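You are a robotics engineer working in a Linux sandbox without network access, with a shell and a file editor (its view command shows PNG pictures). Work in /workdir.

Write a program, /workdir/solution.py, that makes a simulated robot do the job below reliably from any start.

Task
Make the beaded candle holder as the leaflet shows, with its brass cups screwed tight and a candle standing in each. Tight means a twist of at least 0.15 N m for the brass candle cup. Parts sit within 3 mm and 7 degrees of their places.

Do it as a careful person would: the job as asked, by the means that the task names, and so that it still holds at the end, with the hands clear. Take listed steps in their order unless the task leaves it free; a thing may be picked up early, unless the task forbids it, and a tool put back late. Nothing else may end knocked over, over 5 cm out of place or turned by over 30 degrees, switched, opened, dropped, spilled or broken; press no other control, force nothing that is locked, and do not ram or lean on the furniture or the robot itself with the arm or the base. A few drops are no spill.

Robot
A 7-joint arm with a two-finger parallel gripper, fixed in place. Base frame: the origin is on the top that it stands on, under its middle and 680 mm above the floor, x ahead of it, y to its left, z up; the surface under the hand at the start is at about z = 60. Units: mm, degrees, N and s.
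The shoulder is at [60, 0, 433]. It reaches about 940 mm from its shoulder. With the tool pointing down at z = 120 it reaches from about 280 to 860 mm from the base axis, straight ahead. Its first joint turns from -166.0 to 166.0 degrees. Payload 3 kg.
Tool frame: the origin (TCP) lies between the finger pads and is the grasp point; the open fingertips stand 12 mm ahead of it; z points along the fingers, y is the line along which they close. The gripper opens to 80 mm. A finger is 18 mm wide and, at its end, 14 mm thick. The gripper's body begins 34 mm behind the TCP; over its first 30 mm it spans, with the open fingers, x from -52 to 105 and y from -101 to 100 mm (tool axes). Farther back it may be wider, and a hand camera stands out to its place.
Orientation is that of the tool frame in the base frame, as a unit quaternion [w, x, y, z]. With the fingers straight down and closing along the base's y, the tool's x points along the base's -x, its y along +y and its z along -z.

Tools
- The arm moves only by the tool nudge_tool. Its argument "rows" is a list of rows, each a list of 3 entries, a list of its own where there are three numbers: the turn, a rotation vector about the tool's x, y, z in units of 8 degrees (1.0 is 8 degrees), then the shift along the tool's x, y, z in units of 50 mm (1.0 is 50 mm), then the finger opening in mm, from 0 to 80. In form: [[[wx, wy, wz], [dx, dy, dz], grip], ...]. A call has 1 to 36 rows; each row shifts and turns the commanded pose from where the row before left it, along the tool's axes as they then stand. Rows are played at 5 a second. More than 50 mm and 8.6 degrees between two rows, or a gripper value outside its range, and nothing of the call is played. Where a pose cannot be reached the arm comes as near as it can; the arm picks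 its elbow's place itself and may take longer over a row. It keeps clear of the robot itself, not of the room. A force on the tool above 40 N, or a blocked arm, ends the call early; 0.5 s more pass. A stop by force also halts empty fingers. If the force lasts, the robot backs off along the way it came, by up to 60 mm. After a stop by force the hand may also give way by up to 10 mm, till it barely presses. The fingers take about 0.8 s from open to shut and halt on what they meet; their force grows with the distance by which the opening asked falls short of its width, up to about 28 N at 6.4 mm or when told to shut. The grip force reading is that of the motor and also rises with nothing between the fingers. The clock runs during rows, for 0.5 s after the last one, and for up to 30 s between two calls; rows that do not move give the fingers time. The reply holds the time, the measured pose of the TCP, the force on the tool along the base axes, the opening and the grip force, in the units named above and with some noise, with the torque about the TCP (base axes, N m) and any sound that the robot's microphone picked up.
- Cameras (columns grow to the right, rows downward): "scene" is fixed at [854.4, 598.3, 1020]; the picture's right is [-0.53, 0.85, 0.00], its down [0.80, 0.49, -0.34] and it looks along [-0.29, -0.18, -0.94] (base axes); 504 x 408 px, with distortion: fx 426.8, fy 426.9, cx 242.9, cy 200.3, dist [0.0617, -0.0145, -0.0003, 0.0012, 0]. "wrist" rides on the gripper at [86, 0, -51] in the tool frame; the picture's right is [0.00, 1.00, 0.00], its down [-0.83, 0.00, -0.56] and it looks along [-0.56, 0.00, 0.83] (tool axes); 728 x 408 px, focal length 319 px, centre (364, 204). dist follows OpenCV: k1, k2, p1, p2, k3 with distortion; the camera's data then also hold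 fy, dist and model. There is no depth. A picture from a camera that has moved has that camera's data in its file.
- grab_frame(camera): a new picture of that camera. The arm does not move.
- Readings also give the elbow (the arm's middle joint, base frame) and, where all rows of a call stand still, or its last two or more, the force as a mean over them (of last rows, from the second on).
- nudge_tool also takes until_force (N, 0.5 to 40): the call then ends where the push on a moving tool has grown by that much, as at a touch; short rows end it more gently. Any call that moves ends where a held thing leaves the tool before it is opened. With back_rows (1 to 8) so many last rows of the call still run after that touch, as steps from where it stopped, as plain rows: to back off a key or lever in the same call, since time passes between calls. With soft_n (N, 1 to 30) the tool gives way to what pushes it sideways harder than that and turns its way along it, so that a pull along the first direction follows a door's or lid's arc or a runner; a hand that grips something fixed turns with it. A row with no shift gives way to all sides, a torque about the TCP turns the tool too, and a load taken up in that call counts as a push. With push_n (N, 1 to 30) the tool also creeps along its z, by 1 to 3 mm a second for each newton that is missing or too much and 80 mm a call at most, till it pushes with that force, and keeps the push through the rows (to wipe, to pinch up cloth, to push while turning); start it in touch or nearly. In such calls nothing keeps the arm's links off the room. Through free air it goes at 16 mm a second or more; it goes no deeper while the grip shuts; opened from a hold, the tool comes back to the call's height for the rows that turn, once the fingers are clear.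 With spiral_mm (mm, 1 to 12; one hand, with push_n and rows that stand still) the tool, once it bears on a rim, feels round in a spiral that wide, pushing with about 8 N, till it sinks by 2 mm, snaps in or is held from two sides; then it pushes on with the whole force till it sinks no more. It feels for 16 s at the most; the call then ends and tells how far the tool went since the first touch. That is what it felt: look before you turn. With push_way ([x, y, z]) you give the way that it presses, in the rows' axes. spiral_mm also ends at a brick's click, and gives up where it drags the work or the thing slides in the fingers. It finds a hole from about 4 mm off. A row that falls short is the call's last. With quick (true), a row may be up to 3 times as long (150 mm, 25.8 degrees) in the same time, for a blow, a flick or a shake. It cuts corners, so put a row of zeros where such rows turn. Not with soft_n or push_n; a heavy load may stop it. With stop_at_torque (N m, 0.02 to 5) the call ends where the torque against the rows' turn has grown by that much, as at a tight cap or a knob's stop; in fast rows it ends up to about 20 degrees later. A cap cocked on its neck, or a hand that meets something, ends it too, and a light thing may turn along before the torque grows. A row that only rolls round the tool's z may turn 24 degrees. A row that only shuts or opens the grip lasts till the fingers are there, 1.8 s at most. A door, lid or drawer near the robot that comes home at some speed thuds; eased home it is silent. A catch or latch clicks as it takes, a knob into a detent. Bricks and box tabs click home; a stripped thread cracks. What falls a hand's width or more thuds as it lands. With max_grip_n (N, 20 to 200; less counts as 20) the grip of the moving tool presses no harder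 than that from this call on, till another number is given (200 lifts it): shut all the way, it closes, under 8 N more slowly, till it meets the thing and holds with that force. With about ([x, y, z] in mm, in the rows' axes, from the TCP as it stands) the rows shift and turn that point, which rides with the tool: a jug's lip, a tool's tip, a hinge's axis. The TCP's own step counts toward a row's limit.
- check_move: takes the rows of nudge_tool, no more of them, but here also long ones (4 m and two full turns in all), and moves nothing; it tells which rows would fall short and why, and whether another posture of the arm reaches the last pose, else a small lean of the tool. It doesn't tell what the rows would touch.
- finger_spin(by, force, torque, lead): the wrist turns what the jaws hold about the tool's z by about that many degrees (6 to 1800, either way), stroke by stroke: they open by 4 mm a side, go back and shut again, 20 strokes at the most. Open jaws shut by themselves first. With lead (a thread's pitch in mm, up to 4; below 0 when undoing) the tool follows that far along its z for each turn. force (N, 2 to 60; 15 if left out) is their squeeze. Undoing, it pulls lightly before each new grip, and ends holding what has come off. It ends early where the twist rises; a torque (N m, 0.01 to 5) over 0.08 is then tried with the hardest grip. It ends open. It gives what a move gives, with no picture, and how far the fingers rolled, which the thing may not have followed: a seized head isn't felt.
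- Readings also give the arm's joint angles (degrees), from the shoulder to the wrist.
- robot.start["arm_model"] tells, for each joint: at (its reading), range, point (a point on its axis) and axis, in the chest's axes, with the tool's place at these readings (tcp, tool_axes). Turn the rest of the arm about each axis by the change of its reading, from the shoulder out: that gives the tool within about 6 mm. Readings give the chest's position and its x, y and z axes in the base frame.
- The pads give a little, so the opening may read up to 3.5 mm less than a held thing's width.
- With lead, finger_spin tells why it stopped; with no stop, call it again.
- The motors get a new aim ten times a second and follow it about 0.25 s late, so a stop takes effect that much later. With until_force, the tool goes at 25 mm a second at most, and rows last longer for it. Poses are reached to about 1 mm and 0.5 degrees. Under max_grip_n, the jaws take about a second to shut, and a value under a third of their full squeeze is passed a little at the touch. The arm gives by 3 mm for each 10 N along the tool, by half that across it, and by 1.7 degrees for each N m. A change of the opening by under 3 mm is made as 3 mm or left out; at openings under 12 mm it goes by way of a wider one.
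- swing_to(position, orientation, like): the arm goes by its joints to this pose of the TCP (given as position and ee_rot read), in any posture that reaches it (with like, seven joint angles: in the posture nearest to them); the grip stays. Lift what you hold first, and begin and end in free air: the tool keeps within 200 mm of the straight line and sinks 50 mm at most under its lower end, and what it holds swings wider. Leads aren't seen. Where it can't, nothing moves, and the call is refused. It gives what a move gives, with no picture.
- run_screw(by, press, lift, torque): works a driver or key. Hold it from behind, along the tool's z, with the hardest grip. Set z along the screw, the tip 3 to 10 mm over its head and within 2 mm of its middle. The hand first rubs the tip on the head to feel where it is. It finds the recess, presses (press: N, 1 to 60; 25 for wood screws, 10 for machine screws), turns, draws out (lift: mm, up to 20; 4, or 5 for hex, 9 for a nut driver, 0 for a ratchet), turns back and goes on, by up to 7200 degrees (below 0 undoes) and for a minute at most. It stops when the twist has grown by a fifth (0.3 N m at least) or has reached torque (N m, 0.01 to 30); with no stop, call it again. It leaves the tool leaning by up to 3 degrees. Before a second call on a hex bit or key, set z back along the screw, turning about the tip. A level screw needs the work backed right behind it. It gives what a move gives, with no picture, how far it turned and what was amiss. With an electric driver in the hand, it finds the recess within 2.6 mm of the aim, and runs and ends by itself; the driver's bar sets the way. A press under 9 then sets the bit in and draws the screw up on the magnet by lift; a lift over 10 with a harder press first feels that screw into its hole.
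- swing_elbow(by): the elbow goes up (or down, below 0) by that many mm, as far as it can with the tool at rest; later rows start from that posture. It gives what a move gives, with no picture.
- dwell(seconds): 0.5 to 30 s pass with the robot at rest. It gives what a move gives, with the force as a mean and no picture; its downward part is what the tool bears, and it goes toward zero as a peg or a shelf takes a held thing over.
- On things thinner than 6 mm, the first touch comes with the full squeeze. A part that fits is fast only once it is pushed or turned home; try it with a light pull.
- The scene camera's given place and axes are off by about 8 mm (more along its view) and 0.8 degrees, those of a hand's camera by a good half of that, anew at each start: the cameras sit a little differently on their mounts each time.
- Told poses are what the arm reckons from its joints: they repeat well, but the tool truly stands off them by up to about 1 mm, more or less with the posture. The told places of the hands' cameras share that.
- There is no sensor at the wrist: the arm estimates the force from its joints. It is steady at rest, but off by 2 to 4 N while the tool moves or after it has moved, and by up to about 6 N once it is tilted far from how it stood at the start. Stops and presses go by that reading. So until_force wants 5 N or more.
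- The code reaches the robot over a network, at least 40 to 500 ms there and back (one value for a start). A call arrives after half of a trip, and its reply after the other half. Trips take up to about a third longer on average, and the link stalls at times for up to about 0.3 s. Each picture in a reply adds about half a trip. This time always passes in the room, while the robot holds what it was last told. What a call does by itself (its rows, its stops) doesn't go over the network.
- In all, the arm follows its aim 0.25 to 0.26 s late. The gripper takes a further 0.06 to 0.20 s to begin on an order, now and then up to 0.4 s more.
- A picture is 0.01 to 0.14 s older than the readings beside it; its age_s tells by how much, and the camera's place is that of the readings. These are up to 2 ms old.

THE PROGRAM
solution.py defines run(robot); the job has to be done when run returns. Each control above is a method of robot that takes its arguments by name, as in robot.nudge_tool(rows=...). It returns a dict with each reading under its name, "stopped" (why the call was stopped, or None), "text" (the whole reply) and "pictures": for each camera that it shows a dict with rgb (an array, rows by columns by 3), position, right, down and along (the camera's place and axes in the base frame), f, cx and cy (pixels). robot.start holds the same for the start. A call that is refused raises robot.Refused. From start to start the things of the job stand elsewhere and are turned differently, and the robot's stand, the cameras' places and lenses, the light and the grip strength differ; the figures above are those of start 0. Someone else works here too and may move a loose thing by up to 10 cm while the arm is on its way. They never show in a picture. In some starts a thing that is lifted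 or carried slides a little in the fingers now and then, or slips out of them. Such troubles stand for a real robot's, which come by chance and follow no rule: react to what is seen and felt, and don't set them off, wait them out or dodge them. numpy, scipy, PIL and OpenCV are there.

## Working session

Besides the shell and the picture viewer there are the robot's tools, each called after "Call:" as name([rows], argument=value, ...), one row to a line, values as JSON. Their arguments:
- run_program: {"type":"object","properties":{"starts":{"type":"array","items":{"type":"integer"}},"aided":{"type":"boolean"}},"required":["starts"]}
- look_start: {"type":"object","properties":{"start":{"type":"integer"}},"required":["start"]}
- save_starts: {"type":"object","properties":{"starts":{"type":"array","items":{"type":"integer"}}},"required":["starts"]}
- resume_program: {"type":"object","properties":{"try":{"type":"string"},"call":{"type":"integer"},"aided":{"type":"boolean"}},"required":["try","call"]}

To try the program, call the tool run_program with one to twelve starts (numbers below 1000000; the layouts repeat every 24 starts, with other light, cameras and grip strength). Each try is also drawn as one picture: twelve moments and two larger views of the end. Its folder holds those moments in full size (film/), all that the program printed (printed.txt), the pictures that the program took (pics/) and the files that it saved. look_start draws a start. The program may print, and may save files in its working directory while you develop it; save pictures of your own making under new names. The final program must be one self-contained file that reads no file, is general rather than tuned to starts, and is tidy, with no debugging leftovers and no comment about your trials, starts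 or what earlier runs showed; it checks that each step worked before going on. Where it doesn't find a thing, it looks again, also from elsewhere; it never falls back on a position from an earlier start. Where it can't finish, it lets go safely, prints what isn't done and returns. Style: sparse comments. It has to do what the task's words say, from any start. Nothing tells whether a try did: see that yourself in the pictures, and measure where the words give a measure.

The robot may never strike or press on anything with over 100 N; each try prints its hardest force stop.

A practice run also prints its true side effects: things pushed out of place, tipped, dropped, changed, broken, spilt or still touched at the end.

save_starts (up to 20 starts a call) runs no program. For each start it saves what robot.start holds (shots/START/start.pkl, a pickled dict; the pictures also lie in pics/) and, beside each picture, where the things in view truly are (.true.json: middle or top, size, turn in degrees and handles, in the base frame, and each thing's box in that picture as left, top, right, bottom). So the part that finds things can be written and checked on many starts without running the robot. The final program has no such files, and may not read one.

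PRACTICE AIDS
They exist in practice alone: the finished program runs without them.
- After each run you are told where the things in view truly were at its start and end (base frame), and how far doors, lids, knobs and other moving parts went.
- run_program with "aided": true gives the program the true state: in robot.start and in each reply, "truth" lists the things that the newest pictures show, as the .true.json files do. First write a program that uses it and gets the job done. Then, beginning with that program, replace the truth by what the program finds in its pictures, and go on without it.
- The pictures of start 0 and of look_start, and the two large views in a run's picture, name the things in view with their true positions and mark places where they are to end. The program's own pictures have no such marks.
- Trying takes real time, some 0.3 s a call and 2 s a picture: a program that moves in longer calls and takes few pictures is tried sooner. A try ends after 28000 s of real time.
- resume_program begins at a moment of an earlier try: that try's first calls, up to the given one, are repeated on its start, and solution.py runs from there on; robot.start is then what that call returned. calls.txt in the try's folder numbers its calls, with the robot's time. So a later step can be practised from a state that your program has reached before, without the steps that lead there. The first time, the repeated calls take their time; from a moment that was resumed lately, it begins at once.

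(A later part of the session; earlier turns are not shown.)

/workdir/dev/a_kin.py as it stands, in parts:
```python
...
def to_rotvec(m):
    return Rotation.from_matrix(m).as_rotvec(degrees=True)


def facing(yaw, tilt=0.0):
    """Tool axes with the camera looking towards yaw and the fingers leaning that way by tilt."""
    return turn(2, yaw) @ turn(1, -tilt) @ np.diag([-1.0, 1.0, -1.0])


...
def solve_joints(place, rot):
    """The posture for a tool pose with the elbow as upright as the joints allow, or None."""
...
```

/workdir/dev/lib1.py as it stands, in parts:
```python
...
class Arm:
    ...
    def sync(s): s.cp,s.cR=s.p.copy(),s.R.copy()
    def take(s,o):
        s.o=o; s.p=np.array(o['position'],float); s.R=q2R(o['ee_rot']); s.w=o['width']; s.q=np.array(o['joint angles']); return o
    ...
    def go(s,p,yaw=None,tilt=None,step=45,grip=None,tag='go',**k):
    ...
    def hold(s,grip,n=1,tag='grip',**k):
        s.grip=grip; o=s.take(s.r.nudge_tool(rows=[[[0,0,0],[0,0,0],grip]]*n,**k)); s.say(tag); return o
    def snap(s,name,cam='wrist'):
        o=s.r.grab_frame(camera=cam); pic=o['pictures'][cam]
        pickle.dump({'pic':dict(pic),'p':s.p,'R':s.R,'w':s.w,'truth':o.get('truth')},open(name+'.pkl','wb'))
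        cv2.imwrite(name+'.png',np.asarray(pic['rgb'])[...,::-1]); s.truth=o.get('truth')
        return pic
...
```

```bash
cd /workdir/runs/007_start15; cut -c1-260 printed.txt | sed -e "s/the commanded pose.*//" -e "s/'name': //" -e "s/'stops so far.*//" -e "s/the force on the tool//" | grep -v "terrazzo\|^    clock" | head -95
```

```text
down p [347.8 265.4  23.9] err [-0.2  0.4 -0.1] rot [-0.  -0.2 -0. ] F [0.0, 2.9, -1.1] T [-0.34, -0.04, 0.1] w 49.0 0.2 None clk 7.0 {}
grip p [347.9 265.3  24.1] err [-0.1  0.3  0.1] rot [-0.  -0.2  0.2] F [0.1, 2.6, -1.0] T [-0.33, 0.02, 0.13] w 29.4 32.2 None clk 9.1 {'mean force': [0.02, 2.66, -1.05]}
lift p [347.3 264.7  53.2] err [-0.7 -0.3 -0.8] rot [-0.  -0.2 -0. ] F [0.1, -0.7, -1.0] T [0.11, 0.13, -0.11] w 29.4 31.9 None clk 10.4 {}
      truth {'teal drum bead', 'centre': [348.0, 265.0, 196.0], 'yaw': -5.0, 'tilt': 0, 'foot_top_z': [184.0, 208.0]}
hover p [466.7 229.7 101.2] err [-0.3 -0.3 -0.8] rot [-0.1  0.1  0.1] F [-0.5, 0.9, 0.8] T [-0.09, 0.11, 0.16] w 29.4 32.1 None clk 16.6 {}
      truth {'teal drum bead', 'centre': [466.0, 229.0, 97.0], 'yaw': -95.0, 'tilt': 0, 'foot_top_z': [85.0, 109.0]}
insert p [466.8 230.1  39.7] err [-0.2  0.1 -0.3] rot [-0.1  0.1  0.1] F [1.3, -0.2, -0.7] T [-0.04, 0.17, 0.18] w 29.4 32.1 None clk 20.0 {}
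      truth {'teal drum bead', 'centre': [467.0, 230.0, 36.0], 'yaw': -95.0, 'tilt': 0, 'foot_top_z': [24.0, 48.0]}
grip p [466.8 230.2  39.5] err [-0.2  0.2 -0.5] rot [-0.1  0.1  0.1] F [1.7, -0.3, -1.1] T [0.01, 0.26, 0.16] w 43.4 0.0 None clk 21.4 {'mean force': [1.78, -0.37, -1.02]}
up p [466.  230.  113.9] err [-0.8 -0.2 -1.1] rot [-0.1  0.1  0.2] F [-0.3, 0.3, -2.2] T [-0.05, -0.04, 0.09] w 43.4 0.1 None clk 22.6 {}
      truth {'teal drum bead', 'centre': [467.0, 230.0, 36.0], 'yaw': -95.0, 'tilt': 0, 'foot_top_z': [24.0, 48.0]}
down p [270.7 199.3  22.8] err [-0.3  0.3 -1.2] rot [-0.2  0.   0.2] F [0.0, -1.2, -0.2] T [0.03, -0.12, 0.27] w 49.6 0.0 None clk 31.3 {}
grip p [270.7 199.4  23.1] err [-0.3  0.4 -0.9] rot [-0.2  0.   0.2] F [0.1, -0.8, -0.3] T [0.12, -0.08, 0.25] w 29.7 32.1 None clk 32.9 {'mean force': [0.07, -0.97, -0.25]}
lift p [270.7 199.2  52.7] err [-0.3  0.2 -1.3] rot [-0.2  0.   0.1] F [0.4, 0.5, -1.0] T [-0.11, 0.03, -0.07] w 29.7 32.3 None clk 34.3 {}
      truth {'teal drum bead', 'centre': [270.0, 199.0, 196.0], 'yaw': -5.0, 'tilt': 0, 'foot_top_z': [184.0, 208.0]}
hover p [624.4 229.3 100.1] err [-0.6 -0.7 -1.9] rot [-0.2 -0.1 -0.1] F [1.1, 0.7, 0.2] T [-0.07, 0.07, 0.19] w 29.7 31.7 None clk 40.8 {}
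      truth {'teal drum bead', 'centre': [624.0, 230.0, 97.0], 'yaw': -94.0, 'tilt': 0, 'foot_top_z': [85.0, 110.0]}
insert p [624.5 230.1  83.3] err [-0.5  0.1 43.3] rot [-0.2 -0.1 -0.2] F [0.7, -0.3, 0.4] T [0.08, 0.28, 0.11] w 29.7 31.9 stopped in row 3:  changed by as much as was asked; 
      truth {'teal drum bead', 'centre': [625.0, 230.0, 80.0], 'yaw': -94.0, 'tilt': 0, 'foot_top_z': [68.0, 92.0]}
spiral p [622.2 230.3  67.1] err [ -2.3   0.2 -16.2] rot [-0.   1.3 -0.2] F [-0.3, 0.3, -0.3] T [-0.03, 0.08, -0.06] w 29.7 32.0 stopped in row 3: it sank and bears again, or is held from two sides; 
 p [622.2 230.3  67.1] err [ -2.3   0.2 -16.2] rot [-0.   1.3 -0.2] F [-0.3, 0.3, -0.3] T [-0.03, 0.08, -0.06] w 29.7 32.0 stopped in row 3: it sank and bears again, or is held from two sides; 
      truth {'teal drum bead', 'centre': [622.0, 230.0, 64.0], 'yaw': -94.0, 'tilt': 1, 'foot_top_z': [52.0, 76.0]}
insert2 p [622.  230.2  67. ] err [-0.2 -0.1 27. ] rot [-0.2 -0.  -0. ] F [0.5, -0.4, 1.1] T [-0.06, 0.26, 0.16] w 29.7 32.4 stopped in row 1:  changed by as much as was asked; 
grip p [621.9 230.3  67. ] err [-0.1  0.1  0. ] rot [0. 0. 0.] F [0.8, -0.3, 0.2] T [-0.07, 0.19, 0.16] w 42.6 0.1 None clk 48.9 {'mean force': [0.67, -0.36, 0.34]}
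up p [622.  230.  114.9] err [ 0.1 -0.3 -0.1] rot [-0.2 -0.1 -0.1] F [0.8, -0.4, -2.0] T [0.02, 0.18, 0.09] w 42.6 0.0 None clk 50.0 {}
      truth {'teal drum bead', 'centre': [622.0, 230.0, 36.0], 'yaw': -94.0, 'tilt': 0, 'foot_top_z': [24.0, 48.0]}
down p [342.5 192.9  25.2] err [ 0.5 -0.1 -0.8] rot [ 0.2 -0.1  0.2] F [0.4, 1.0, 0.0] T [-0.11, 0.05, 0.07] w 53.8 0.2 None clk 57.4 {}
grip p [342.4 192.9  25.5] err [ 0.4 -0.1 -0.5] rot [ 0.2 -0.1  0.2] F [0.5, 1.2, -0.1] T [-0.12, 0.07, 0.07] w 32.5 32.1 None clk 59.0 {'mean force': [0.43, 1.19, -0.07]}
lift p [341.9 192.3  55.1] err [-0.1 -0.7 -0.9] rot [ 0.2 -0.1  0. ] F [1.5, -0.6, -1.7] T [-0.06, 0.24, -0.05] w 32.5 32.7 None clk 60.3 {}
      truth {'wooden ball bead', 'centre': [342.0, 193.0, 196.0], 'yaw': -5.0, 'tilt': 0, 'foot_top_z': [181.0, 211.0]}
hover p [548.3 229.5 159.4] err [ 0.3 -0.5 -0.6] rot [-0.2 -0.1 -0.1] F [-0.7, -0.1, 0.7] T [-0.13, -0.01, 0.11] w 32.5 32.5 None clk 66.1 {}
      truth {'wooden ball bead', 'centre': [549.0, 230.0, 157.0], 'yaw': -94.0, 'tilt': 1, 'foot_top_z': [142.0, 172.0]}
insert p [547.9 229.6 145. ] err [-0.1 -0.4 45. ] rot [-0.2 -0.1 -0.1] F [1.8, 0.4, 0.2] T [-0.09, 0.29, 0.01] w 32.5 31.4 stopped in row 3:  changed by as much as was asked; 
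      truth {'wooden ball bead', 'centre': [549.0, 229.0, 143.0], 'yaw': -96.0, 'tilt': 11, 'foot_top_z': [125.0, 161.0]}
spiral p [545.4 229.8  93.4] err [ -2.5   0.2 -51.6] rot [-0.2 -1.5 -0.2] F [-0.3, 1.1, 1.7] T [-0.19, 0.04, 0.16] w 31.4 32.1 stopped in row 3: it sank and bears again, or is held from two sides; 
 p [545.4 229.8  93.4] err [ -2.5   0.2 -51.6] rot [-0.2 -1.5 -0.2] F [-0.3, 1.1, 1.7] T [-0.19, 0.04, 0.16] w 31.4 32.1 stopped in row 3: it sank and bears again, or is held from two sides; 
      truth {'wooden ball bead', 'centre': [545.0, 230.0, 92.0], 'yaw': -107.0, 'tilt': 2, 'foot_top_z': [77.0, 108.0]}
insert2 p [545.1 229.4  99.6] err [-0.3 -0.4 -0.4] rot [ 0.1 -0.1  0. ] F [1.1, 0.3, -0.7] T [0.04, 0.2, 0.06] w 31.4 31.8 None clk 80.2 {}
grip p [545.1 229.7  99.6] err [-0.3 -0.1 -0.4] rot [0. 0. 0.] F [1.2, -0.5, -0.6] T [0.08, 0.21, 0.08] w 47.6 0.0 None clk 81.3 {'mean force': [1.24, -0.54, -0.59]}
up p [545.8 229.1 173.4] err [ 0.7 -0.6  0.4] rot [0. 0. 0.] F [-0.1, 0.6, -0.5] T [-0.05, 0.09, -0.12] w 47.6 0.0 None clk 83.2 {}
      truth {'wooden ball bead', 'centre': [545.0, 230.0, 39.0], 'yaw': -108.0, 'tilt': 0, 'foot_top_z': [24.0, 54.0]}
down p [337.6 122.   22.3] err [0.6 0.  0.3] rot [ 0.2 -0.  -0. ] F [1.2, 0.6, -0.7] T [-0.08, 0.15, 0.16] w 60.5 0.1 None clk 91.2 {}
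grip p [337.5 122.1  22.5] err [0.5 0.1 0.5] rot [ 0.2 -0.  -0. ] F [1.0, 0.6, -0.8] T [-0.08, 0.13, 0.16] w 39.8 31.6 None clk 93.2 {'mean force': [1.18, 0.56, -0.75]}
lift p [337.7 122.   52.6] err [0.7 0.  0.6] rot [ 0.2 -0.  -0. ] F [0.6, 0.6, -1.3] T [-0.22, 0.08, -0.01] w 39.8 31.9 None clk 94.6 {}
      truth {'pink saucer bead', 'centre': [338.0, 122.0, 195.0], 'yaw': -5.0, 'tilt': 0, 'foot_top_z': [186.0, 203.0]}
hover p [468.8 229.9 101.8] err [ 0.3 -0.1 -0.2] rot [0. 0. 0.] F [-1.3, 0.5, -0.8] T [0.07, -0.1, 0.35] w 39.8 32.0 None clk 101.3 {}
      truth {'teal drum bead', 'centre': [467.0, 230.0, 36.0], 'yaw': -95.0, 'tilt': 0, 'foot_top_z': [24.0, 48.0]}
      truth {'pink saucer bead', 'centre': [468.0, 230.0, 96.0], 'yaw': -95.0, 'tilt': 0, 'foot_top_z': [88.0, 104.0]}
insert p [468.8 230.   75.3] err [ 0.3  0.  15.3] rot [ 0.1  0.  -0. ] F [0.3, 1.5, 0.3] T [-0.24, 0.12, 0.07] w 39.5 31.7 stopped in row 5:  changed by as much as was asked; 
      truth {'teal drum bead', 'centre': [467.0, 230.0, 36.0], 'yaw': -95.0, 'tilt': 0, 'foot_top_z': [24.0, 48.0]}
      truth {'pink saucer bead', 'centre': [468.0, 230.0, 69.0], 'yaw': -96.0, 'tilt': 16, 'foot_top_z': [56.0, 82.0]}
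spiral p [467.6 229.7  61. ] err [ -1.2  -0.3 -14.3] rot [0. 0. 0.] F [0.2, 1.5, -0.1] T [-0.19, 0.04, 0.22] w 39.5 31.2 stopped in row 3: it sank and bears again, or is held from two sides; 
 p [467.6 229.7  61. ] err [ -1.2  -0.3 -14.3] rot [0. 0. 0.] F [0.2, 1.5, -0.1] T [-0.19, 0.04, 0.22] w 39.5 31.2 stopped in row 3: it sank and bears again, or is held from two sides; 
      truth {'teal drum bead', 'centre': [467.0, 230.0, 36.0], 'yaw': -95.0, 'tilt': 0, 'foot_top_z': [23.0, 48.0]}
      truth {'pink saucer bead', 'centre': [467.0, 230.0, 56.0], 'yaw': -97.0, 'tilt': 0, 'foot_top_z': [47.0, 64.0]}
insert2 p [467.8 229.8  61. ] err [0.2 0.1 1. ] rot [-0.  -0.1 -0. ] F [-0.3, 1.1, 1.9] T [-0.09, -0.06, 0.27] w 39.5 31.3 None clk 109.4 {}
grip p [466.8 230.4  59.9] err [-0.8  0.7 -0.1] rot [-0.  -0.1 -0. ] F [0.1, 0.2, -1.0] T [-0.11, -0.04, 0.08] w 55.4 0.0 None clk 111.2 {'mean force': [0.07, 0.48, -0.81]}
up p [465.3 230.6 114.9] err [-1.5  0.2 -0.1] rot [-0.  -0.1 -0. ] F [2.0, -0.5, -0.8] T [-0.04, 0.24, -0.15] w 55.4 0.1 None clk 112.3 {}
      truth {'teal drum bead', 'centre': [467.0, 230.0, 36.0], 'yaw': -95.0, 'tilt': 0, 'foot_top_z': [24.0, 48.0]}
      truth {'pink saucer bead', 'centre': [467.0, 230.0, 56.0], 'yaw': -97.0, 'tilt': 0, 'foot_top_z': [48.0, 64.0]}
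down p [287.8 142.9  33. ] err [22.8 15.9 11. ] rot [-0.5  0.1 11.6] F [0.1, 1.9, 1.9] T [0.03, 0.06, 0.14] w 61.6 0.0 stopped in row 3:  passed its limit at 49 N (the readings are from after the stop); 
grip p [288.1 142.   33.4] err [ 0.3 -0.9  0.4] rot [ 0.3  0.1 -0. ] F [0.3, -0.2, 0.8] T [0.06, 0.16, 0.07] w 0.0 25.1 None clk 121.9 {'mean force': [-0.49, 1.15, 2.66], 
lift p [264.8 126.4  51.6] err [-0.2 -0.6 -0.4] rot [ 0.4  0.2 -0.2] F [-0.2, 0.7, 0.0] T [-0.05, 0.17, -0.03] w 0.0 25.4 None clk 123.5 {
      truth {'pink saucer bead', 'centre': [282.0, 117.0, 16.0], 'yaw': -13.0, 'tilt': 0, 'foot_top_z': [8.0, 24.0]}
hover p [623.5 229.8  80.6] err [  0.5  -0.2 -21.4] rot [-0.   0.1 -0.2] F [0.5, -0.6, -0.3] T [-0.23, 0.09, 0.03] w 5.3 16.8 stopped in row 3:  passed its limit at 128 N (the readings are from after the stop); 
      truth {'teal drum bead', 'centre': [622.0, 230.0, 36.0], 'yaw': -94.0, 'tilt': 0, 'foot_top_z': [24.0, 48.0]}
insert p [623.5 229.6  82. ] err [ 0.5 -0.4 22. ] rot [ 0.  -0.1 -0. ] F [-1.4, 1.1, 0.8] T [-0.07, 0.07, 0.1] w 0.0 2.0 stopped in row 1:  changed by as much as was asked; 
      truth {'teal drum bead', 'centre': [622.0, 230.0, 36.0], 'yaw': -95.0, 'tilt': 0, 'foot_top_z': [24.0, 48.0]}
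spiral p [624.3 225.4  81.9] err [ 0.8 -4.2 -0.1] rot [-0.1  0.1  1.9] F [1.7, 5.5, 5.4] T [-0.03, -0.03, 0.02] w 0.0 2.2 None clk 148.5 {'mean force': [-0.73, -0.06, 7.42], 'the tool went since the first touch': [0.7, -4.3, -0.1], 
 p [624.3 225.4  81.9] err [ 0.8 -4.2 -0.1] rot [-0.1  0.1  1.9] F [1.7, 5.5, 5.4] T [-0.03, -0.03, 0.02] w 0.0 2.2 None clk 148.5 {'mean force': [-0.73, -0.06, 7.42], 'the tool went since the first touch': [0.7, -4.3, -0.1], 
      truth {'teal drum bead', 'centre': [623.0, 230.0, 35.0], 'yaw': -95.0, 'tilt': 0, 'foot_top_z': [23.0, 47.0]}
insert2 p [623.4 224.5  81.7] err [-0.9 -0.9 21.7] rot [-0.1 -0.2  0. ] F [0.3, -0.5, 1.2] T [0.27, 0.06, 0.05] w 0.0 1.5 stopped in row 1:  changed by as much as was asked; 
grip p [621.8 224.   81.8] err [-1.6 -0.5  0.1] rot [0.  0.1 0.1] F [-0.4, -0.5, 0.1] T [0.17, -0.03, -0.01] w 54.9 0.1 None clk 151.3 {'mean force': [-0.5, -0.66, 0.25], 
up p [619.8 224.1 115. ] err [-2.   0.1  0. ] rot [0.2 0.1 0.1] F [-1.2, 0.4, 0.0] T [-0.14, -0.23, 0.06] w 54.9 0.0 None clk 152.2 {
      truth {'teal drum bead', 'centre': [623.0, 230.0, 36.0], 'yaw': -95.0, 'tilt': 0, 'foot_top_z': [24.0, 48.0]}
down p [280.9 342.4  23.1] err [-1.1 -0.6  0.1] rot [-0.2  0.1  0.3] F [0.2, -0.3, -0.2] T [-0.21, 0.23, 0.13] w 50.7 0.0 None clk 159.8 {
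grip p [280.9 342.4  23.5] err [-1.1 -0.6  0.5] rot [-0.1  0.1  0.3] F [0.0, -0.5, -0.7] T [-0.03, 0.02, 0.09] w 0.0 24.7 stopped in row 1: the held thing left the tool; 
lift p [280.9 342.   53.6] err [-1.1 -1.   0.6] rot [-0.2  0.1  0.2] F [0.0, 1.0, -1.2] T [-0.02, -0.01, -0.14] w 0.0 24.3 None clk 162.9 {
      truth {'yellow faceted bead', 'centre': [280.0, 310.0, 19.0], 'yaw': -108.0, 'tilt': 0, 'foot_top_z': [8.0, 30.0]}
hover p [543.9 228.1 160.2] err [-1.1 -1.9  0.2] rot [0.2 0.1 0.1] F [0.0, -0.1, -0.4] T [-0.17, 0.06, 0.16] w 0.0 24.8 None clk 168.6 {
      truth {'wooden ball bead', 'centre': [546.0, 230.0, 39.0], 'yaw': -108.0, 'tilt': 0, 'foot_top_z': [24.0, 54.0]}
insert p [543.7 228.5 139.9] err [-1.3 -1.5 39.9] rot [0.2 0.1 0.1] F [0.6, 0.3, 1.0] T [-0.12, -0.06, 0.16] w 0.0 25.0 stopped in row 3:  changed by as much as was asked; 
      truth {'wooden ball bead', 'centre': [546.0, 230.0, 38.0], 'yaw': -108.0, 'tilt': 0, 'foot_top_z': [23.0, 53.0]}
spiral p [545.7 231.1 140. ] err [2.  2.6 0.1] rot [-0.2  0.1  0.2] F [0.5, 0.4, -0.1] T [-0.17, 0.02, 0.0] w 0.0 24.5 stopped in row 3:  passed its limit at 44 N (the readings are from after the stop); 
 p [545.7 231.1 140. ] err [2.  2.6 0.1] rot [-0.2  0.1  0.2] F [0.5, 0.4, -0.1] T [-0.17, 0.02, 0.0] w 0.0 24.5 stopped in row 3:  passed its limit at 44 N (the readings are from after the stop); 
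      truth {'wooden ball bead', 'centre': [546.0, 230.0, 39.0], 'yaw': -107.0, 'tilt': 0, 'foot_top_z': [24.0, 54.0]}
insert2 p [545.7 231.1 140. ] err [ 0.  0. 40.] rot [-0.  0.  0.] F [-0.2, 0.5, 0.2] T [-0.01, 0.01, 0.02] w 0.0 25.2 stopped in row 1:  changed by as much as was asked; 
grip p [545.7 231.1 139.9] err [ 0.   0.  -0.1] rot [0. 0. 0.] F [-0.1, 0.2, -0.5] T [-0.02, 0.0, 0.03] w 44.5 0.1 None clk 179.9 {'mean force': [-0.12, 0.2, -0.4], 
up p [545.4 231.  173.3] err [-0.3 -0.1  0.3] rot [-0.  0.  0.] F [0.9, 0.0, -1.7] T [-0.1, -0.03, 0.04] w 44.5 0.0 None clk 180.8 {
      truth {'wooden ball bead', 'centre': [546.0, 230.0, 39.0], 'yaw': -107.0, 'tilt': 0, 'foot_top_z': [24.0, 54.0]}
down p [722.9 323.3  22.3] err [-0.1  0.3  0.3] rot [-0.1  0.2  0.1] F [1.1, -1.9, -2.5] T [0.09, 0.05, 0.24] w 60.5 0.1 None clk 187.5 {
grip p [722.8 323.2  21.9] err [-0.2  0.2 -0.1] rot [-0.1  0.   0.1] F [1.3, -1.3, -1.7] T [0.09, 0.06, 0.18] w 39.8 31.4 None clk 189.5 {'mean force': [1.28, -1.31, -1.75], 
lift p [722.4 323.2  51.7] err [-0.6  0.2 -0.3] rot [-0.1  0.2  0.1] F [-0.1, -0.6, -0.1] T [0.02, 0.07, 0.04] w 39.8 32.4 None clk 190.9 {
      truth {'green saucer bead', 'centre': [723.0, 323.0, 194.0], 'yaw': 6.0, 'tilt': 0, 'foot_top_z': [186.0, 202.0]}
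hover p [544.3 229.2 160.1] err [-0.7 -0.8  0.1] rot [ 0. -0.  0.] F [0.6, 0.0, -1.7] T [0.02, 0.07, 0.03] w 39.8 31.6 None clk 195.9 {
```

View /workdir/runs/007_start15/film.png

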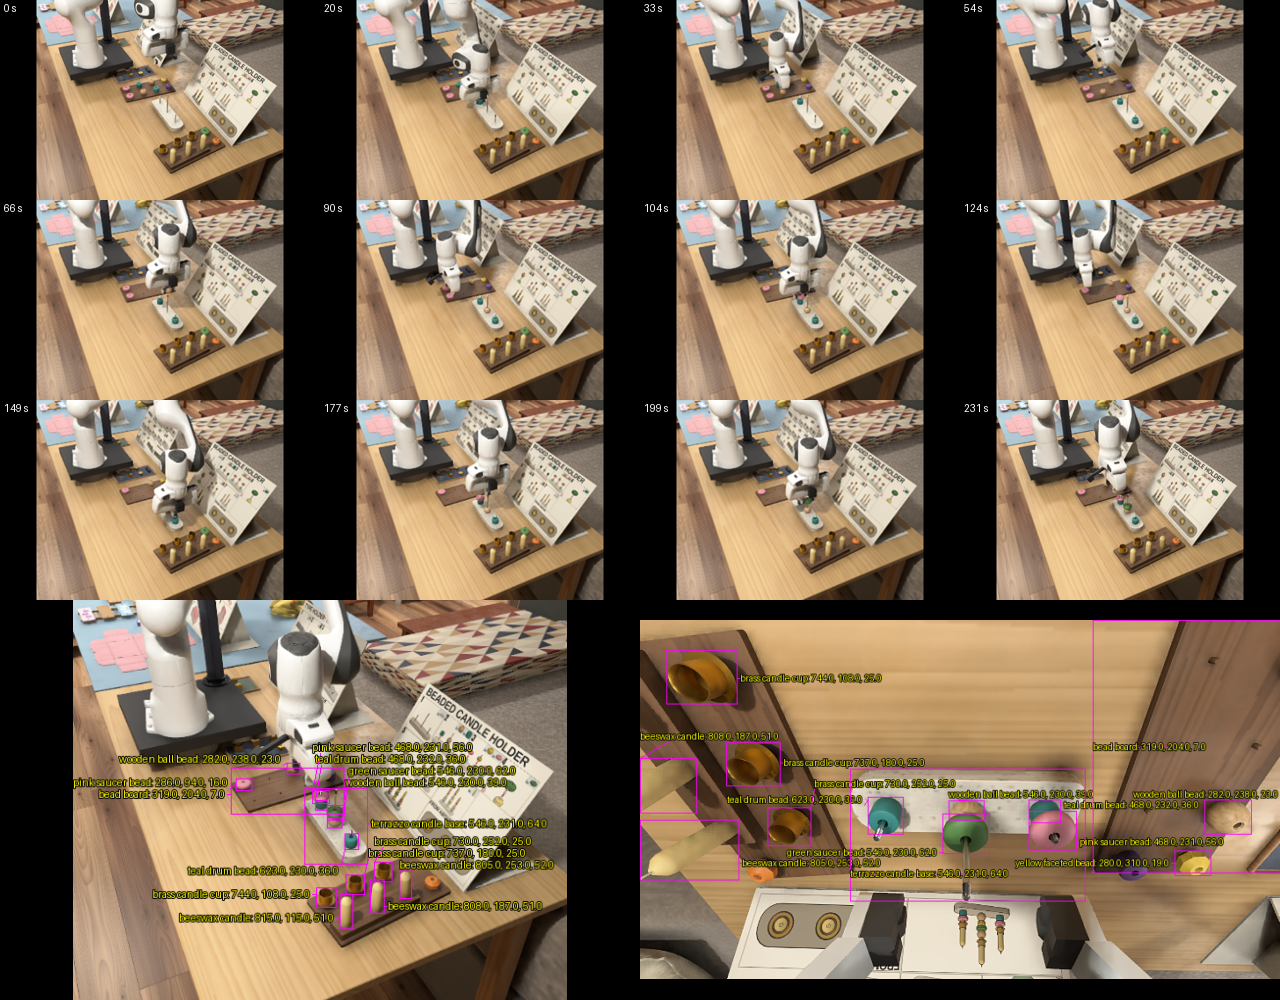

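```bash
cd /workdir; cat >> dev/lib1.py <<'E'
    def swing(s,p,yaw,tilt=0):
        R=facing(yaw,tilt); p=np.array(p,float); q=solve_joints(p,R); qq=Rotation.from_matrix(R).as_quat(); c=s.o['clock']; q0=s.q
        s.take(s.r.swing_to(position=p.tolist(),orientation=[qq[3],*qq[:3]],like=q.tolist())); s.cp,s.cR,s.yaw=p,R,yaw
        print('swing dq',s.q-q,'err',s.p-p,'dt %.1f'%(s.o['clock']-c),'maxdq %.0f'%abs(q-q0).max(),s.o['stopped'])
    def say(s,tag,full=False):
        o=s.o; print(tag,'p',s.p,'e',s.p-s.cp,'r',to_rotvec(s.cR.T@s.R).round(1),'F',o['contact_force'],'Tz',o['torque'][2],'w',s.w,(o['stopped'] or '')[:70],'clk',o['clock'],{k:v for k,v in o.items() if not k.startswith('stop') and k not in ('text','clock','position','ee_rot','contact_force','torque','width','gripper_force','joint angles','elbow','chest position','chest axes','truth','pictures',"joints allow a turn about the tool's z of")} or '')
        if full: print('   ',o['text'].replace('\n',' | '))
    def near(s,p,word):
        c=[t for t in s.truth or [] if word in t['name']]
        if c:
            t=min(c,key=lambda t:np.linalg.norm(np.array(t['centre'])-p)); print('      truth',[v for k,v in t.items() if k not in('size','box')]); return t
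E
cat dev/a_kin.py dev/lib1.py > solution.py; cat >> solution.py <<'E'
def run(robot):
    a=Arm(robot); H=200
    def pick(n,k,x,y,z,w,yaw,tilt=0):
        a.go([a.p[0],a.p[1],max(H,a.p[2])]); a.hold(w+16); a.swing([x,y,H],yaw,tilt); a.go([x,y,z+45]); a.snap(n+'_pre'); q=a.q
        a.go([x,y,z],step=10,until_force=8,tag='down'); print('   q',q,a.q,solve_joints(a.p,a.R)); a.hold(0)
        assert a.w>w-4
        a.go([x,y,z+30],step=10); a.go([x,y,H]); a.snap(n+'_held'); a.near(a.p,k)
    def put(n,k,x,y,top,z,off,w,yaw=0,tilt=0,**kw):
        a.swing([x+off,y,H],yaw,tilt); a.go([x+off,y,top+32],tag='hover'); a.snap(n+'_hover'); a.near(a.p,k)
        a.go([x+off,y,z],step=2.5,tag='insert',**kw); a.snap(n+'_in'); a.near(a.p,k)
        if a.p[2]>z+6:
            o=a.hold(0,n=3,tag='spiral',push_n=8,spiral_mm=4); a.sync(); a.snap(n+'_sp'); a.near(a.p,k)
        a.hold(w+14); a.go([a.p[0],a.p[1],top+45]); a.snap(n+'_done'); a.near(a.p-[0,0,80],k)
    pick('t1','teal',348,265,24,29,45); put('t1','teal',467,230,70,42,1,29,until_force=8,soft_n=2)
    pick('t2','teal',271,199,24,29,45); put('t2','teal',623,230,70,42,2,29,until_force=8,soft_n=2)
    pick('w1','wood',342,193,26,34,45); put('w1','wood',545,230,128,100,2,34,until_force=12)
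    pick('p1','pink',337,122,22,41,20); put('p1','pink',467,230,70,64,0,41,until_force=8,soft_n=2)
    pick('p2','pink',265,127,22,41,30); put('p2','pink',623,230,70,64,1.5,41,until_force=8,soft_n=2)
    pick('y','yellow',282,343,23,31,55); put('y','yellow',545,230,128,100,0,31,until_force=8)
    pick('g','green',723,323,22,41,110); put('g','green',545,230,128,100,0,41,until_force=8)
    pick('w2','wood',276,271,26,34,45); put('w2','wood',545,230,128,112,0,34,until_force=8)
    pick('c1','cup',744,108,42,26,6)
    a.swing([467,230,H],0); a.go([467,230,120],tag='hover'); a.snap('c1_hover'); a.near(a.p,'cup')
    a.go([467,230,92],step=2,until_force=6,tag='seat'); a.snap('c1_seat'); a.near(a.p,'cup')
    for i in range(3):
        a.take(robot.finger_spin(by=720,lead=1,torque=0.25)); a.say('spin',True); a.sync(); a.snap(f'c1_spin{i}'); a.near(a.p,'cup'); a.near(a.p,'base')
E
```

```text
(no output)
```

Call:
run_program(starts=[15], aided=true)

```text
start 15: the program crashed; ended at 114 s after 78 calls; force stops 1, the hardest at 58 N; side effects: none; picture: runs/008_start15/film.png
truly, at the start (base frame, mm): teal drum bead middle [348.0, 265.0, 20.0], turned -5.0 degrees; pink saucer bead middle [265.0, 127.0, 16.0], turned -5.0 degrees; wooden ball bead middle [342.0, 193.0, 23.0], turned -5.0 degrees; yellow faceted bead middle [282.0, 343.0, 19.0], turned -5.0 degrees; green saucer bead middle [723.0, 323.0, 16.0], turned 6.0 degrees; wooden ball bead middle [276.0, 271.0, 23.0], turned -5.0 degrees; teal drum bead middle [271.0, 199.0, 20.0], turned -5.0 degrees; pink saucer bead middle [337.0, 122.0, 16.0], turned -5.0 degrees; beeswax candle middle [815.0, 115.0, 51.0], turned 6.0 degrees; beeswax candle middle [808.0, 187.0, 51.0],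 turned 6.0 degrees; beeswax candle middle [801.0, 259.0, 51.0], turned 6.0 degrees; brass candle cup middle [744.0, 108.0, 25.0], turned -84.0 degrees; brass candle cup middle [737.0, 180.0, 25.0], turned -84.0 degrees; brass candle cup middle [730.0, 252.0, 25.0], turned -84.0 degrees; terrazzo candle base middle [545.0, 230.0, 64.0], turned 0.0 degrees; purple drum bead middle [354.0, 337.0, 20.0], turned -5.0 degrees
truly, at the end (base frame, mm): teal drum bead middle [467.0, 230.0, 36.0], turned -51.0 degrees; pink saucer bead middle [265.0, 127.0, 16.0], turned -5.0 degrees; wooden ball bead middle [545.0, 230.0, 39.0], turned -45.0 degrees; yellow faceted bead middle [282.0, 343.0, 19.0], turned -5.0 degrees; green saucer bead middle [723.0, 323.0, 16.0], turned 6.0 degrees; wooden ball bead middle [276.0, 271.0, 23.0], turned -5.0 degrees; teal drum bead middle [622.0, 229.0, 36.0], turned -49.0 degrees; pink saucer bead middle [467.0, 230.0, 56.0], turned -24.0 degrees; beeswax candle middle [815.0, 115.0, 51.0], turned 6.0 degrees; beeswax candle middle [808.0, 187.0, 51.0], turned 6.0 degrees; beeswax candle middle [801.0, 259.0, 51.0], turned 6.0 degrees; brass candle cup middle [744.0, 108.0, 25.0], turned -84.0 degrees; brass candle cup middle [737.0, 180.0, 25.0], turned -84.0 degrees; brass candle cup middle [730.0, 252.0, 25.0], turned -84.0 degrees; terrazzo candle base middle [545.0, 230.0, 64.0], turned 0.0 degrees; purple drum bead middle [354.0, 337.0, 20.0], turned -5.0 degrees
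 F [-0.2, 0.4, -1.3] Tz 0.03 w 57.4  clk 87.5 {'mean force': [-0.11, 0.31, -1.33]}
swing dq [ 2.49  0.33 -2.88  0.33 -1.11 -0.74  0.8 ] err [-0.3 -0.9  0.2] dt 2.4 maxdq 53 None
down p [337.6 122.3  22. ] e [0.6 0.3 0. ] r [ 0.  -0.1  0.1] F [0.1, 0.4, -0.5] Tz 0.1 w 57.4  clk 95.2 
   q [   1.3   31.7    5.5  149.1 -106.3    2.9   92.4] [  -7.5   42.1   13.3  143.1 -117.2    9.9  100.1] [ 23.89  40.9   -0.11 159.17  -0.12 -20.19   4.  ]
grip p [337.8 121.9  22. ] e [ 0.8 -0.1  0. ] r [-0.1 -0.1  0.1] F [0.0, -0.2, -0.7] Tz 0.14 w 39.5  clk 96.5 {'mean force': [-0.04, -0.14, -0.73]}
      truth ['pink saucer bead', [336.0, 121.0, 194.0], -5.0, 0, [186.0, 203.0]]
swing dq [-0.52  0.11  0.45 -0.2  -0.56  0.09  0.1 ] err [ 0.9 -0.2 -0.2] dt 3.0 maxdq 56 None
hover p [467.2 230.2 101.4] e [ 0.2  0.2 -0.6] r [ 0.1 -0.1  0.2] F [-0.7, 0.7, -0.8] Tz 0.04 w 39.5  clk 105.0 
      truth ['pink saucer bead', [466.0, 230.0, 96.0], -25.0, 0, [88.0, 104.0]]
insert p [467.7 229.9  63.7] e [ 0.7 -0.1 -0.3] r [-0.5  0.3 -0.8] F [-0.4, 2.0, 0.8] Tz 0.13 w 39.5  clk 109.1 
      truth ['pink saucer bead', [467.0, 230.0, 58.0], -24.0, 1, [50.0, 66.0]]
grip p [467.6 229.8  63.7] e [ 0.6 -0.2 -0.3] r [-0.5  0.3 -0.8] F [-0.4, 1.6, 1.0] Tz 0.13 w 55.4  clk 110.5 {'mean force': [-0.42, 1.75, 0.88]}
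      truth ['pink saucer bead', [467.0, 230.0, 56.0], -24.0, 0, [48.0, 64.0]]
grip p [468.7 227.6 199.3] e [ 0.4 -1.1 -0.7] r [-0.5  0.3 -0.8] F [-0.6, 0.5, 0.2] Tz -0.01 w 55.4  clk 113.8 {'mean force': [-0.61, 0.5, 0.16]}
Traceback (most recent call last):
  File "solution.py", line 216, in run
    pick('p2','pink',265,127,22,41,30); put('p2','pink',623,230,70,64,1.5,41,until_force=8,soft_n=2)
    ~~~~^^^^^^^^^^^^^^^^^^^^^^^^^^^^^^
  File "solution.py", line 202, in pick
    a.go([a.p[0],a.p[1],max(H,a.p[2])]); a.hold(w+16); a.swing([x,y,H],yaw,tilt); a.go([x,y,z+45]); a.snap(n+'_pre'); q=a.q
                                                       ~~~~~~~^^^^^^^^^^^^^^^^^^
  File "solution.py", line 190, in swing
    s.take(s.r.swing_to(position=p.tolist(),orientation=[qq[3],*qq[:3]],like=q.tolist())); s.cp,s.cR,s.yaw=p,R,yaw
                                                                             ^^^^^^^^
AttributeError: 'NoneType' object has no attribute 'tolist'
```

```bash
cd /workdir/runs/008_start15; cut -c1-230 printed.txt | grep -v "^grip" | head -42
```

```text
swing dq [-6.25  0.12  5.95 -0.03 -1.96  0.    1.6 ] err [ 0.2 -0.1  0. ] dt 1.7 maxdq 30 None
down p [348.2 265.1  24.4] e [0.2 0.1 0.4] r [0.2 0.1 0.2] F [-0.1, 1.8, -1.1] Tz 0.13 w 45.1  clk 7.9 
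   q [ 42.1  30.7  -0.8 150.8  -6.2  -1.3   2.9] [ 43.   40.   -1.4 146.6  -6.   -6.5   3. ] [ 43.13  39.91  -0.11 146.68   1.28  -6.52  -3.  ]
      truth ['teal drum bead', [348.0, 265.0, 196.0], -4.0, 0, [184.0, 208.0]]
swing dq [-0.38  0.01  0.39  0.07 -0.67 -0.18  0.6 ] err [ 0.1  0.  -0.5] dt 1.9 maxdq 30 None
hover p [468.2 229.7 101.7] e [ 0.2 -0.3 -0.3] r [ 0.1 -0.2 -0.1] F [1.8, -1.1, -2.4] Tz 0.32 w 29.4  clk 15.7 
      truth ['teal drum bead', [469.0, 229.0, 98.0], -49.0, 0, [86.0, 110.0]]
insert p [466. 231.  42.] e [-2.  1.  0.] r [ 2.1 -3.1  2.3] F [4.4, -2.5, 0.7] Tz 0.14 w 29.4  clk 21.6 
      truth ['teal drum bead', [467.0, 231.0, 38.0], -51.0, 3, [25.0, 51.0]]
      truth ['teal drum bead', [467.0, 230.0, 36.0], -51.0, 0, [24.0, 48.0]]
swing dq [ 2.27  1.44 -3.11  0.39 -2.21 -1.13  1.3 ] err [-0.2 -0.3 -0.2] dt 3.1 maxdq 81 None
down p [271.2 199.1  24. ] e [0.2 0.1 0. ] r [ 0.1 -0.1  0.1] F [1.0, -0.7, 0.5] Tz 0.31 w 43.4  clk 35.8 
   q [-71.6 -40.5 140.1 154.5 106.4  25.5 -77.1] [-74.2 -50.6 144.5 148.9 115.3  29.5 -82. ] [ 43.42  40.89   0.15 161.09   0.66 -22.05  -2.  ]
      truth ['teal drum bead', [271.0, 199.0, 196.0], -4.0, 0, [184.0, 208.0]]
swing dq [-0.72  0.02  0.67 -0.02 -0.53 -0.    0.4 ] err [ 0.2 -0.5 -0.2] dt 4.1 maxdq 77 None
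hover p [626.  230.1 102.4] e [1.  0.1 0.4] r [-0.1  0.   0.1] F [-1.0, -0.1, -2.0] Tz 0.07 w 29.1  clk 47.1 
      truth ['teal drum bead', [625.0, 230.0, 97.0], -49.0, 0, [85.0, 109.0]]
insert p [625.6 229.6  85.5] e [ 0.6 -0.4 43.5] r [ 0.  -0.2 -0.2] F [-0.2, -0.3, -2.1] Tz 0.04 w 29.1 stopped in row 8: the force on the tool changed by as much as was aske clk 49.6 
      truth ['teal drum bead', [625.0, 229.0, 81.0], -49.0, 0, [69.0, 93.0]]
spiral p [623.1 229.7  68.1] e [ -2.5   0.1 -17.4] r [-0.1  1.1 -0.1] F [0.5, 1.5, -0.7] Tz -0.02 w 29.4 stopped in row 3: it sank and bears again, or is held from two sides;  clk 53.8 {'mean force': [-1.91, -0.09, 3.97], 'the too
      truth ['teal drum bead', [622.0, 230.0, 64.0], -49.0, 3, [51.0, 77.0]]
      truth ['teal drum bead', [622.0, 229.0, 36.0], -49.0, 0, [24.0, 48.0]]
swing dq [-3.7  -0.03  3.86 -0.03 -0.06 -0.14  0.1 ] err [0.4 0.  0.2] dt 2.3 maxdq 52 None
down p [342.6 192.5  25.3] e [ 0.6 -0.5 -0.7] r [-0.1 -0.  -0. ] F [-1.0, -0.5, -1.2] Tz 0.06 w 50.4  clk 65.3 
   q [ 34.3  28.9  -2.2 158.7  -9.   -7.6  -3.7] [ 35.4  39.4  -2.9 154.2  -8.3 -13.6  -3.8] [ 33.97  39.39   0.22 154.26   0.12 -13.67 -11.  ]
      truth ['wooden ball bead', [343.0, 193.0, 197.0], -4.0, 0, [182.0, 212.0]]
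swing dq [ 1.03  0.16 -1.04 -0.15  0.6   0.09 -0.7 ] err [ 0.9 -0.1 -0.3] dt 2.3 maxdq 37 None
hover p [547.4 230.4 160.1] e [0.4 0.4 0.1] r [ 0.  -0.1 -0.2] F [1.3, 0.9, -0.9] Tz 0.13 w 32.5  clk 72.9 
      truth ['wooden ball bead', [548.0, 230.0, 158.0], -49.0, 0, [142.0, 173.0]]
insert p [548.9 229.7 144. ] e [ 1.9 -0.3 44. ] r [-0.1 -0.2 -0.2] F [-0.1, 2.4, -1.2] Tz 0.14 w 32.5 stopped in row 10: the force on the tool changed by as much as was ask clk 75.9 
      truth ['wooden ball bead', [550.0, 230.0, 142.0], -48.0, 14, [122.0, 162.0]]
spiral p [544.2 230.   94. ] e [ -4.7   0.3 -50. ] r [-0.   0.2  0.1] F [0.3, 0.1, -0.4] Tz 0.06 w 32.2 stopped in row 3: the force on the tool passed its limit at 58 N (the  clk 82.8 {'mean force': [-0.69, 0.45, 2.42], 'the tool 
      truth ['wooden ball bead', [545.0, 230.0, 92.0], -46.0, 1, [77.0, 108.0]]
      truth ['wooden ball bead', [545.0, 230.0, 39.0], -45.0, 0, [24.0, 54.0]]
swing dq [ 2.49  0.33 -2.88  0.33 -1.11 -0.74  0.8 ] err [-0.3 -0.9  0.2] dt 2.4 maxdq 53 None
down p [337.6 122.3  22. ] e [0.6 0.3 0. ] r [ 0.  -0.1  0.1] F [0.1, 0.4, -0.5] Tz 0.1 w 57.4  clk 95.2 
   q [   1.3   31.7    5.5  149.1 -106.3    2.9   92.4] [  -7.5   42.1   13.3  143.1 -117.2    9.9  100.1] [ 23.89  40.9   -0.11 159.17  -0.12 -20.19   4.  ]
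      truth ['pink saucer bead', [336.0, 121.0, 194.0], -5.0, 0, [186.0, 203.0]]
swing dq [-0.52  0.11  0.45 -0.2  -0.56  0.09  0.1 ] err [ 0.9 -0.2 -0.2] dt 3.0 maxdq 56 None
hover p [467.2 230.2 101.4] e [ 0.2  0.2 -0.6] r [ 0.1 -0.1  0.2] F [-0.7, 0.7, -0.8] Tz 0.04 w 39.5  clk 105.0 
      truth ['pink saucer bead', [466.0, 230.0, 96.0], -25.0, 0, [88.0, 104.0]]
insert p [467.7 229.9  63.7] e [ 0.7 -0.1 -0.3] r [-0.5  0.3 -0.8] F [-0.4, 2.0, 0.8] Tz 0.13 w 39.5  clk 109.1 
```

```bash
cd /workdir; python3 - <<'E'
s=open('solution.py').read()
s=s.replace("a.swing([x,y,H],yaw,tilt); a.go([x,y,z+45])","a.swing([x+40*(x<300),y,H],yaw,tilt-15*(x<350)); a.go([x,y,z+45],yaw,tilt)")
s=s.replace("a.go([x,y,z+30],step=10); a.go([x,y,H]);","a.go([x,y,z+30],step=10); a.go([x+40*(x<300),y,H],yaw,tilt-15*(x<350));")
i=s.index("    pick('t1'"); j=s.index("    pick('c1'")
s=s[:i]+"""    a.swing([545,130,200],0); D=[]; rng=np.random.default_rng(0); P=np.array([545,130,200.])
    for i in range(60):
        a.go(P+(rng.normal(size=3)*2 if i<30 else [0,(i-30)*.2,0] if i<45 else [0,3,-(i-45)*.5])); D.append(np.r_[a.cp-P,a.p-a.cp,a.q,to_rotvec(a.cR.T@a.R)])
    np.save('quant.npy',D)
    pick('t1','teal',348,265,24,29,45); put('t1','teal',467,230,70,42,0,29,until_force=8)
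    pick('t2','teal',271,199,24,29,45); put('t2','teal',623,230,70,42,0,29,until_force=8)
    pick('w1','wood',342,193,26,34,45); put('w1','wood',545,230,128,100,0,34,until_force=8)
    pick('p1','pink',337,122,22,41,20); put('p1','pink',467,230,70,64,0,41,until_force=8)
    pick('p2','pink',265,127,22,41,30); put('p2','pink',623,230,70,64,0,41,until_force=8)
    pick('y','yellow',282,343,23,31,55); put('y','yellow',545,230,128,100,0,31,until_force=8)
    pick('g','green',723,323,22,41,110); put('g','green',545,230,128,100,0,41,until_force=8)
    pick('w2','wood',276,271,26,34,45); put('w2','wood',545,230,128,112,0,34,until_force=8)
"""+s[j:]
open('solution.py','w').write(s)
E
```

```text
(no output)
```

Call:
run_program(starts=[15], aided=true)

```text
start 15: the program ran to its end; ended at 358 s after 240 calls; force stops 0; side effects: none; picture: runs/009_start15/film.png
truly, at the start (base frame, mm): teal drum bead middle [348.0, 265.0, 20.0], turned -5.0 degrees; pink saucer bead middle [265.0, 127.0, 16.0], turned -5.0 degrees; wooden ball bead middle [342.0, 193.0, 23.0], turned -5.0 degrees; yellow faceted bead middle [282.0, 343.0, 19.0], turned -5.0 degrees; green saucer bead middle [723.0, 323.0, 16.0], turned 6.0 degrees; wooden ball bead middle [276.0, 271.0, 23.0], turned -5.0 degrees; teal drum bead middle [271.0, 199.0, 20.0], turned -5.0 degrees; pink saucer bead middle [337.0, 122.0, 16.0], turned -5.0 degrees; beeswax candle middle [815.0, 115.0, 51.0], turned 6.0 degrees; beeswax candle middle [808.0, 187.0, 51.0], turned 6.0 degrees; beeswax candle middle [801.0, 259.0, 51.0], turned 6.0 degrees; brass candle cup middle [744.0, 108.0, 25.0], turned -84.0 degrees; brass candle cup middle [737.0, 180.0, 25.0], turned -84.0 degrees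; brass candle cup middle [730.0, 252.0, 25.0], turned -84.0 degrees; terrazzo candle base middle [545.0, 230.0, 64.0], turned 0.0 degrees; purple drum bead middle [354.0, 337.0, 20.0], turned -5.0 degrees
truly, at the end (base frame, mm): teal drum bead middle [454.0, 230.0, 36.0], turned -46.0 degrees; pink saucer bead middle [655.0, 182.0, 8.0], turned -152.0 degrees; wooden ball bead middle [561.0, 237.0, 40.0], turned -70.0 degrees; yellow faceted bead middle [534.0, 181.0, 15.0], turned -1.0 degrees; green saucer bead middle [590.0, 143.0, 8.0], turned 16.0 degrees; wooden ball bead middle [523.0, 198.0, 40.0], turned -41.0 degrees; teal drum bead middle [610.0, 231.0, 36.0], turned -49.0 degrees; pink saucer bead middle [490.0, 202.0, 39.0], turned 131.0 degrees; beeswax candle middle [815.0, 115.0, 51.0], turned 6.0 degrees; beeswax candle middle [808.0, 187.0, 51.0], turned 6.0 degrees; beeswax candle middle [801.0, 259.0, 51.0], turned 6.0 degrees; brass candle cup middle [535.0, 295.0, 17.0], turned -94.0 degrees; brass candle cup middle [737.0, 180.0, 25.0], turned -84.0 degrees; brass candle cup middle [730.0, 252.0, 25.0], turned -84.0 degrees; terrazzo candle base middle [533.0, 230.0, 64.0], turned 1.0 degrees; purple drum bead middle [354.0, 337.0, 20.0], turned -5.0 degrees
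 the grip shut on nothing clk 352.9 {'mean force': [-0.16, -1.73, 0.31], 'fingers rolled': 120.0, 'strokes': 2}
    clock: 352.9 | position: [466.6, 230.8, 93.3] | ee_rot: [0.0, -0.497, 0.868, -0.003] | contact_force: [-0.2, -1.8, 0.3] | mean force: [-0.16, -1.73, 0.31] | torque: [0.0, 0.03, 0.13] | width: 0.0 | gripper_force: 25.0 | joint angles: [18.7, 30.9, 7.2, 138.8, -21.0, 11.2, -14.1] | elbow: [277.1, 83.9, 662.0] | chest position: [0.0, 0.0, 433.0] | chest axes: [[1.0, 0.0, 0.0], [0.0, 1.0, 0.0], [0.0, 0.0, 1.0]] | fingers rolled: 120.0 | strokes: 2 | stopped: the grip shut on nothing
      truth ['brass candle cup', [535.0, 295.0, 17.0], -94.0, 52, [-10.0, 44.0]]
      truth ['terrazzo candle base', [533.0, 230.0, 64.0], 1.0, 0, [0.0, 128.0]]
spin p [466.6 230.8  93.3] e [0. 0. 0.] r [0. 0. 0.] F [-0.2, -1.8, 0.3] Tz 0.12 w 0.0 the jaws are shut, and hold nothing clk 355.3 {'mean force': [-0.16, -1.73, 0.31], 'fingers rolled': 0.0, 'strokes': 0}
    clock: 355.3 | position: [466.6, 230.8, 93.3] | ee_rot: [0.0, -0.497, 0.868, -0.003] | contact_force: [-0.2, -1.8, 0.3] | mean force: [-0.16, -1.73, 0.31] | torque: [0.0, 0.02, 0.12] | width: 0.0 | gripper_force: 25.3 | joint angles: [18.7, 30.9, 7.2, 138.8, -21.0, 11.2, -14.1] | elbow: [277.1, 83.9, 662.0] | chest position: [0.0, 0.0, 433.0] | chest axes: [[1.0, 0.0, 0.0], [0.0, 1.0, 0.0], [0.0, 0.0, 1.0]] | fingers rolled: 0.0 | strokes: 0 | stopped: the jaws are shut, and hold nothing
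      truth ['brass candle cup', [535.0, 295.0, 17.0], -94.0, 52, [-10.0, 44.0]]
      truth ['terrazzo candle base', [533.0, 230.0, 64.0], 1.0, 0, [0.0, 128.0]]
spin p [466.6 230.8  93.2] e [ 0.   0.  -0.1] r [0. 0. 0.] F [-0.1, -1.8, 0.3] Tz 0.12 w 0.0 the jaws are shut, and hold nothing clk 357.8 {'mean force': [-0.16, -1.72, 0.31], 'fingers rolled': 0.0, 'strokes': 0}
    clock: 357.8 | position: [466.6, 230.8, 93.2] | ee_rot: [0.0, -0.497, 0.868, -0.003] | contact_force: [-0.1, -1.8, 0.3] | mean force: [-0.16, -1.72, 0.31] | torque: [0.0, 0.02, 0.12] | width: 0.0 | gripper_force: 25.3 | joint angles: [18.7, 30.9, 7.2, 138.8, -21.0, 11.2, -14.1] | elbow: [277.1, 83.9, 662.0] | chest position: [0.0, 0.0, 433.0] | chest axes: [[1.0, 0.0, 0.0], [0.0, 1.0, 0.0], [0.0, 0.0, 1.0]] | fingers rolled: 0.0 | strokes: 0 | stopped: the jaws are shut, and hold nothing
      truth ['brass candle cup', [535.0, 295.0, 17.0], -94.0, 52, [-10.0, 44.0]]
      truth ['terrazzo candle base', [533.0, 230.0, 64.0], 1.0, 0, [0.0, 128.0]]
```

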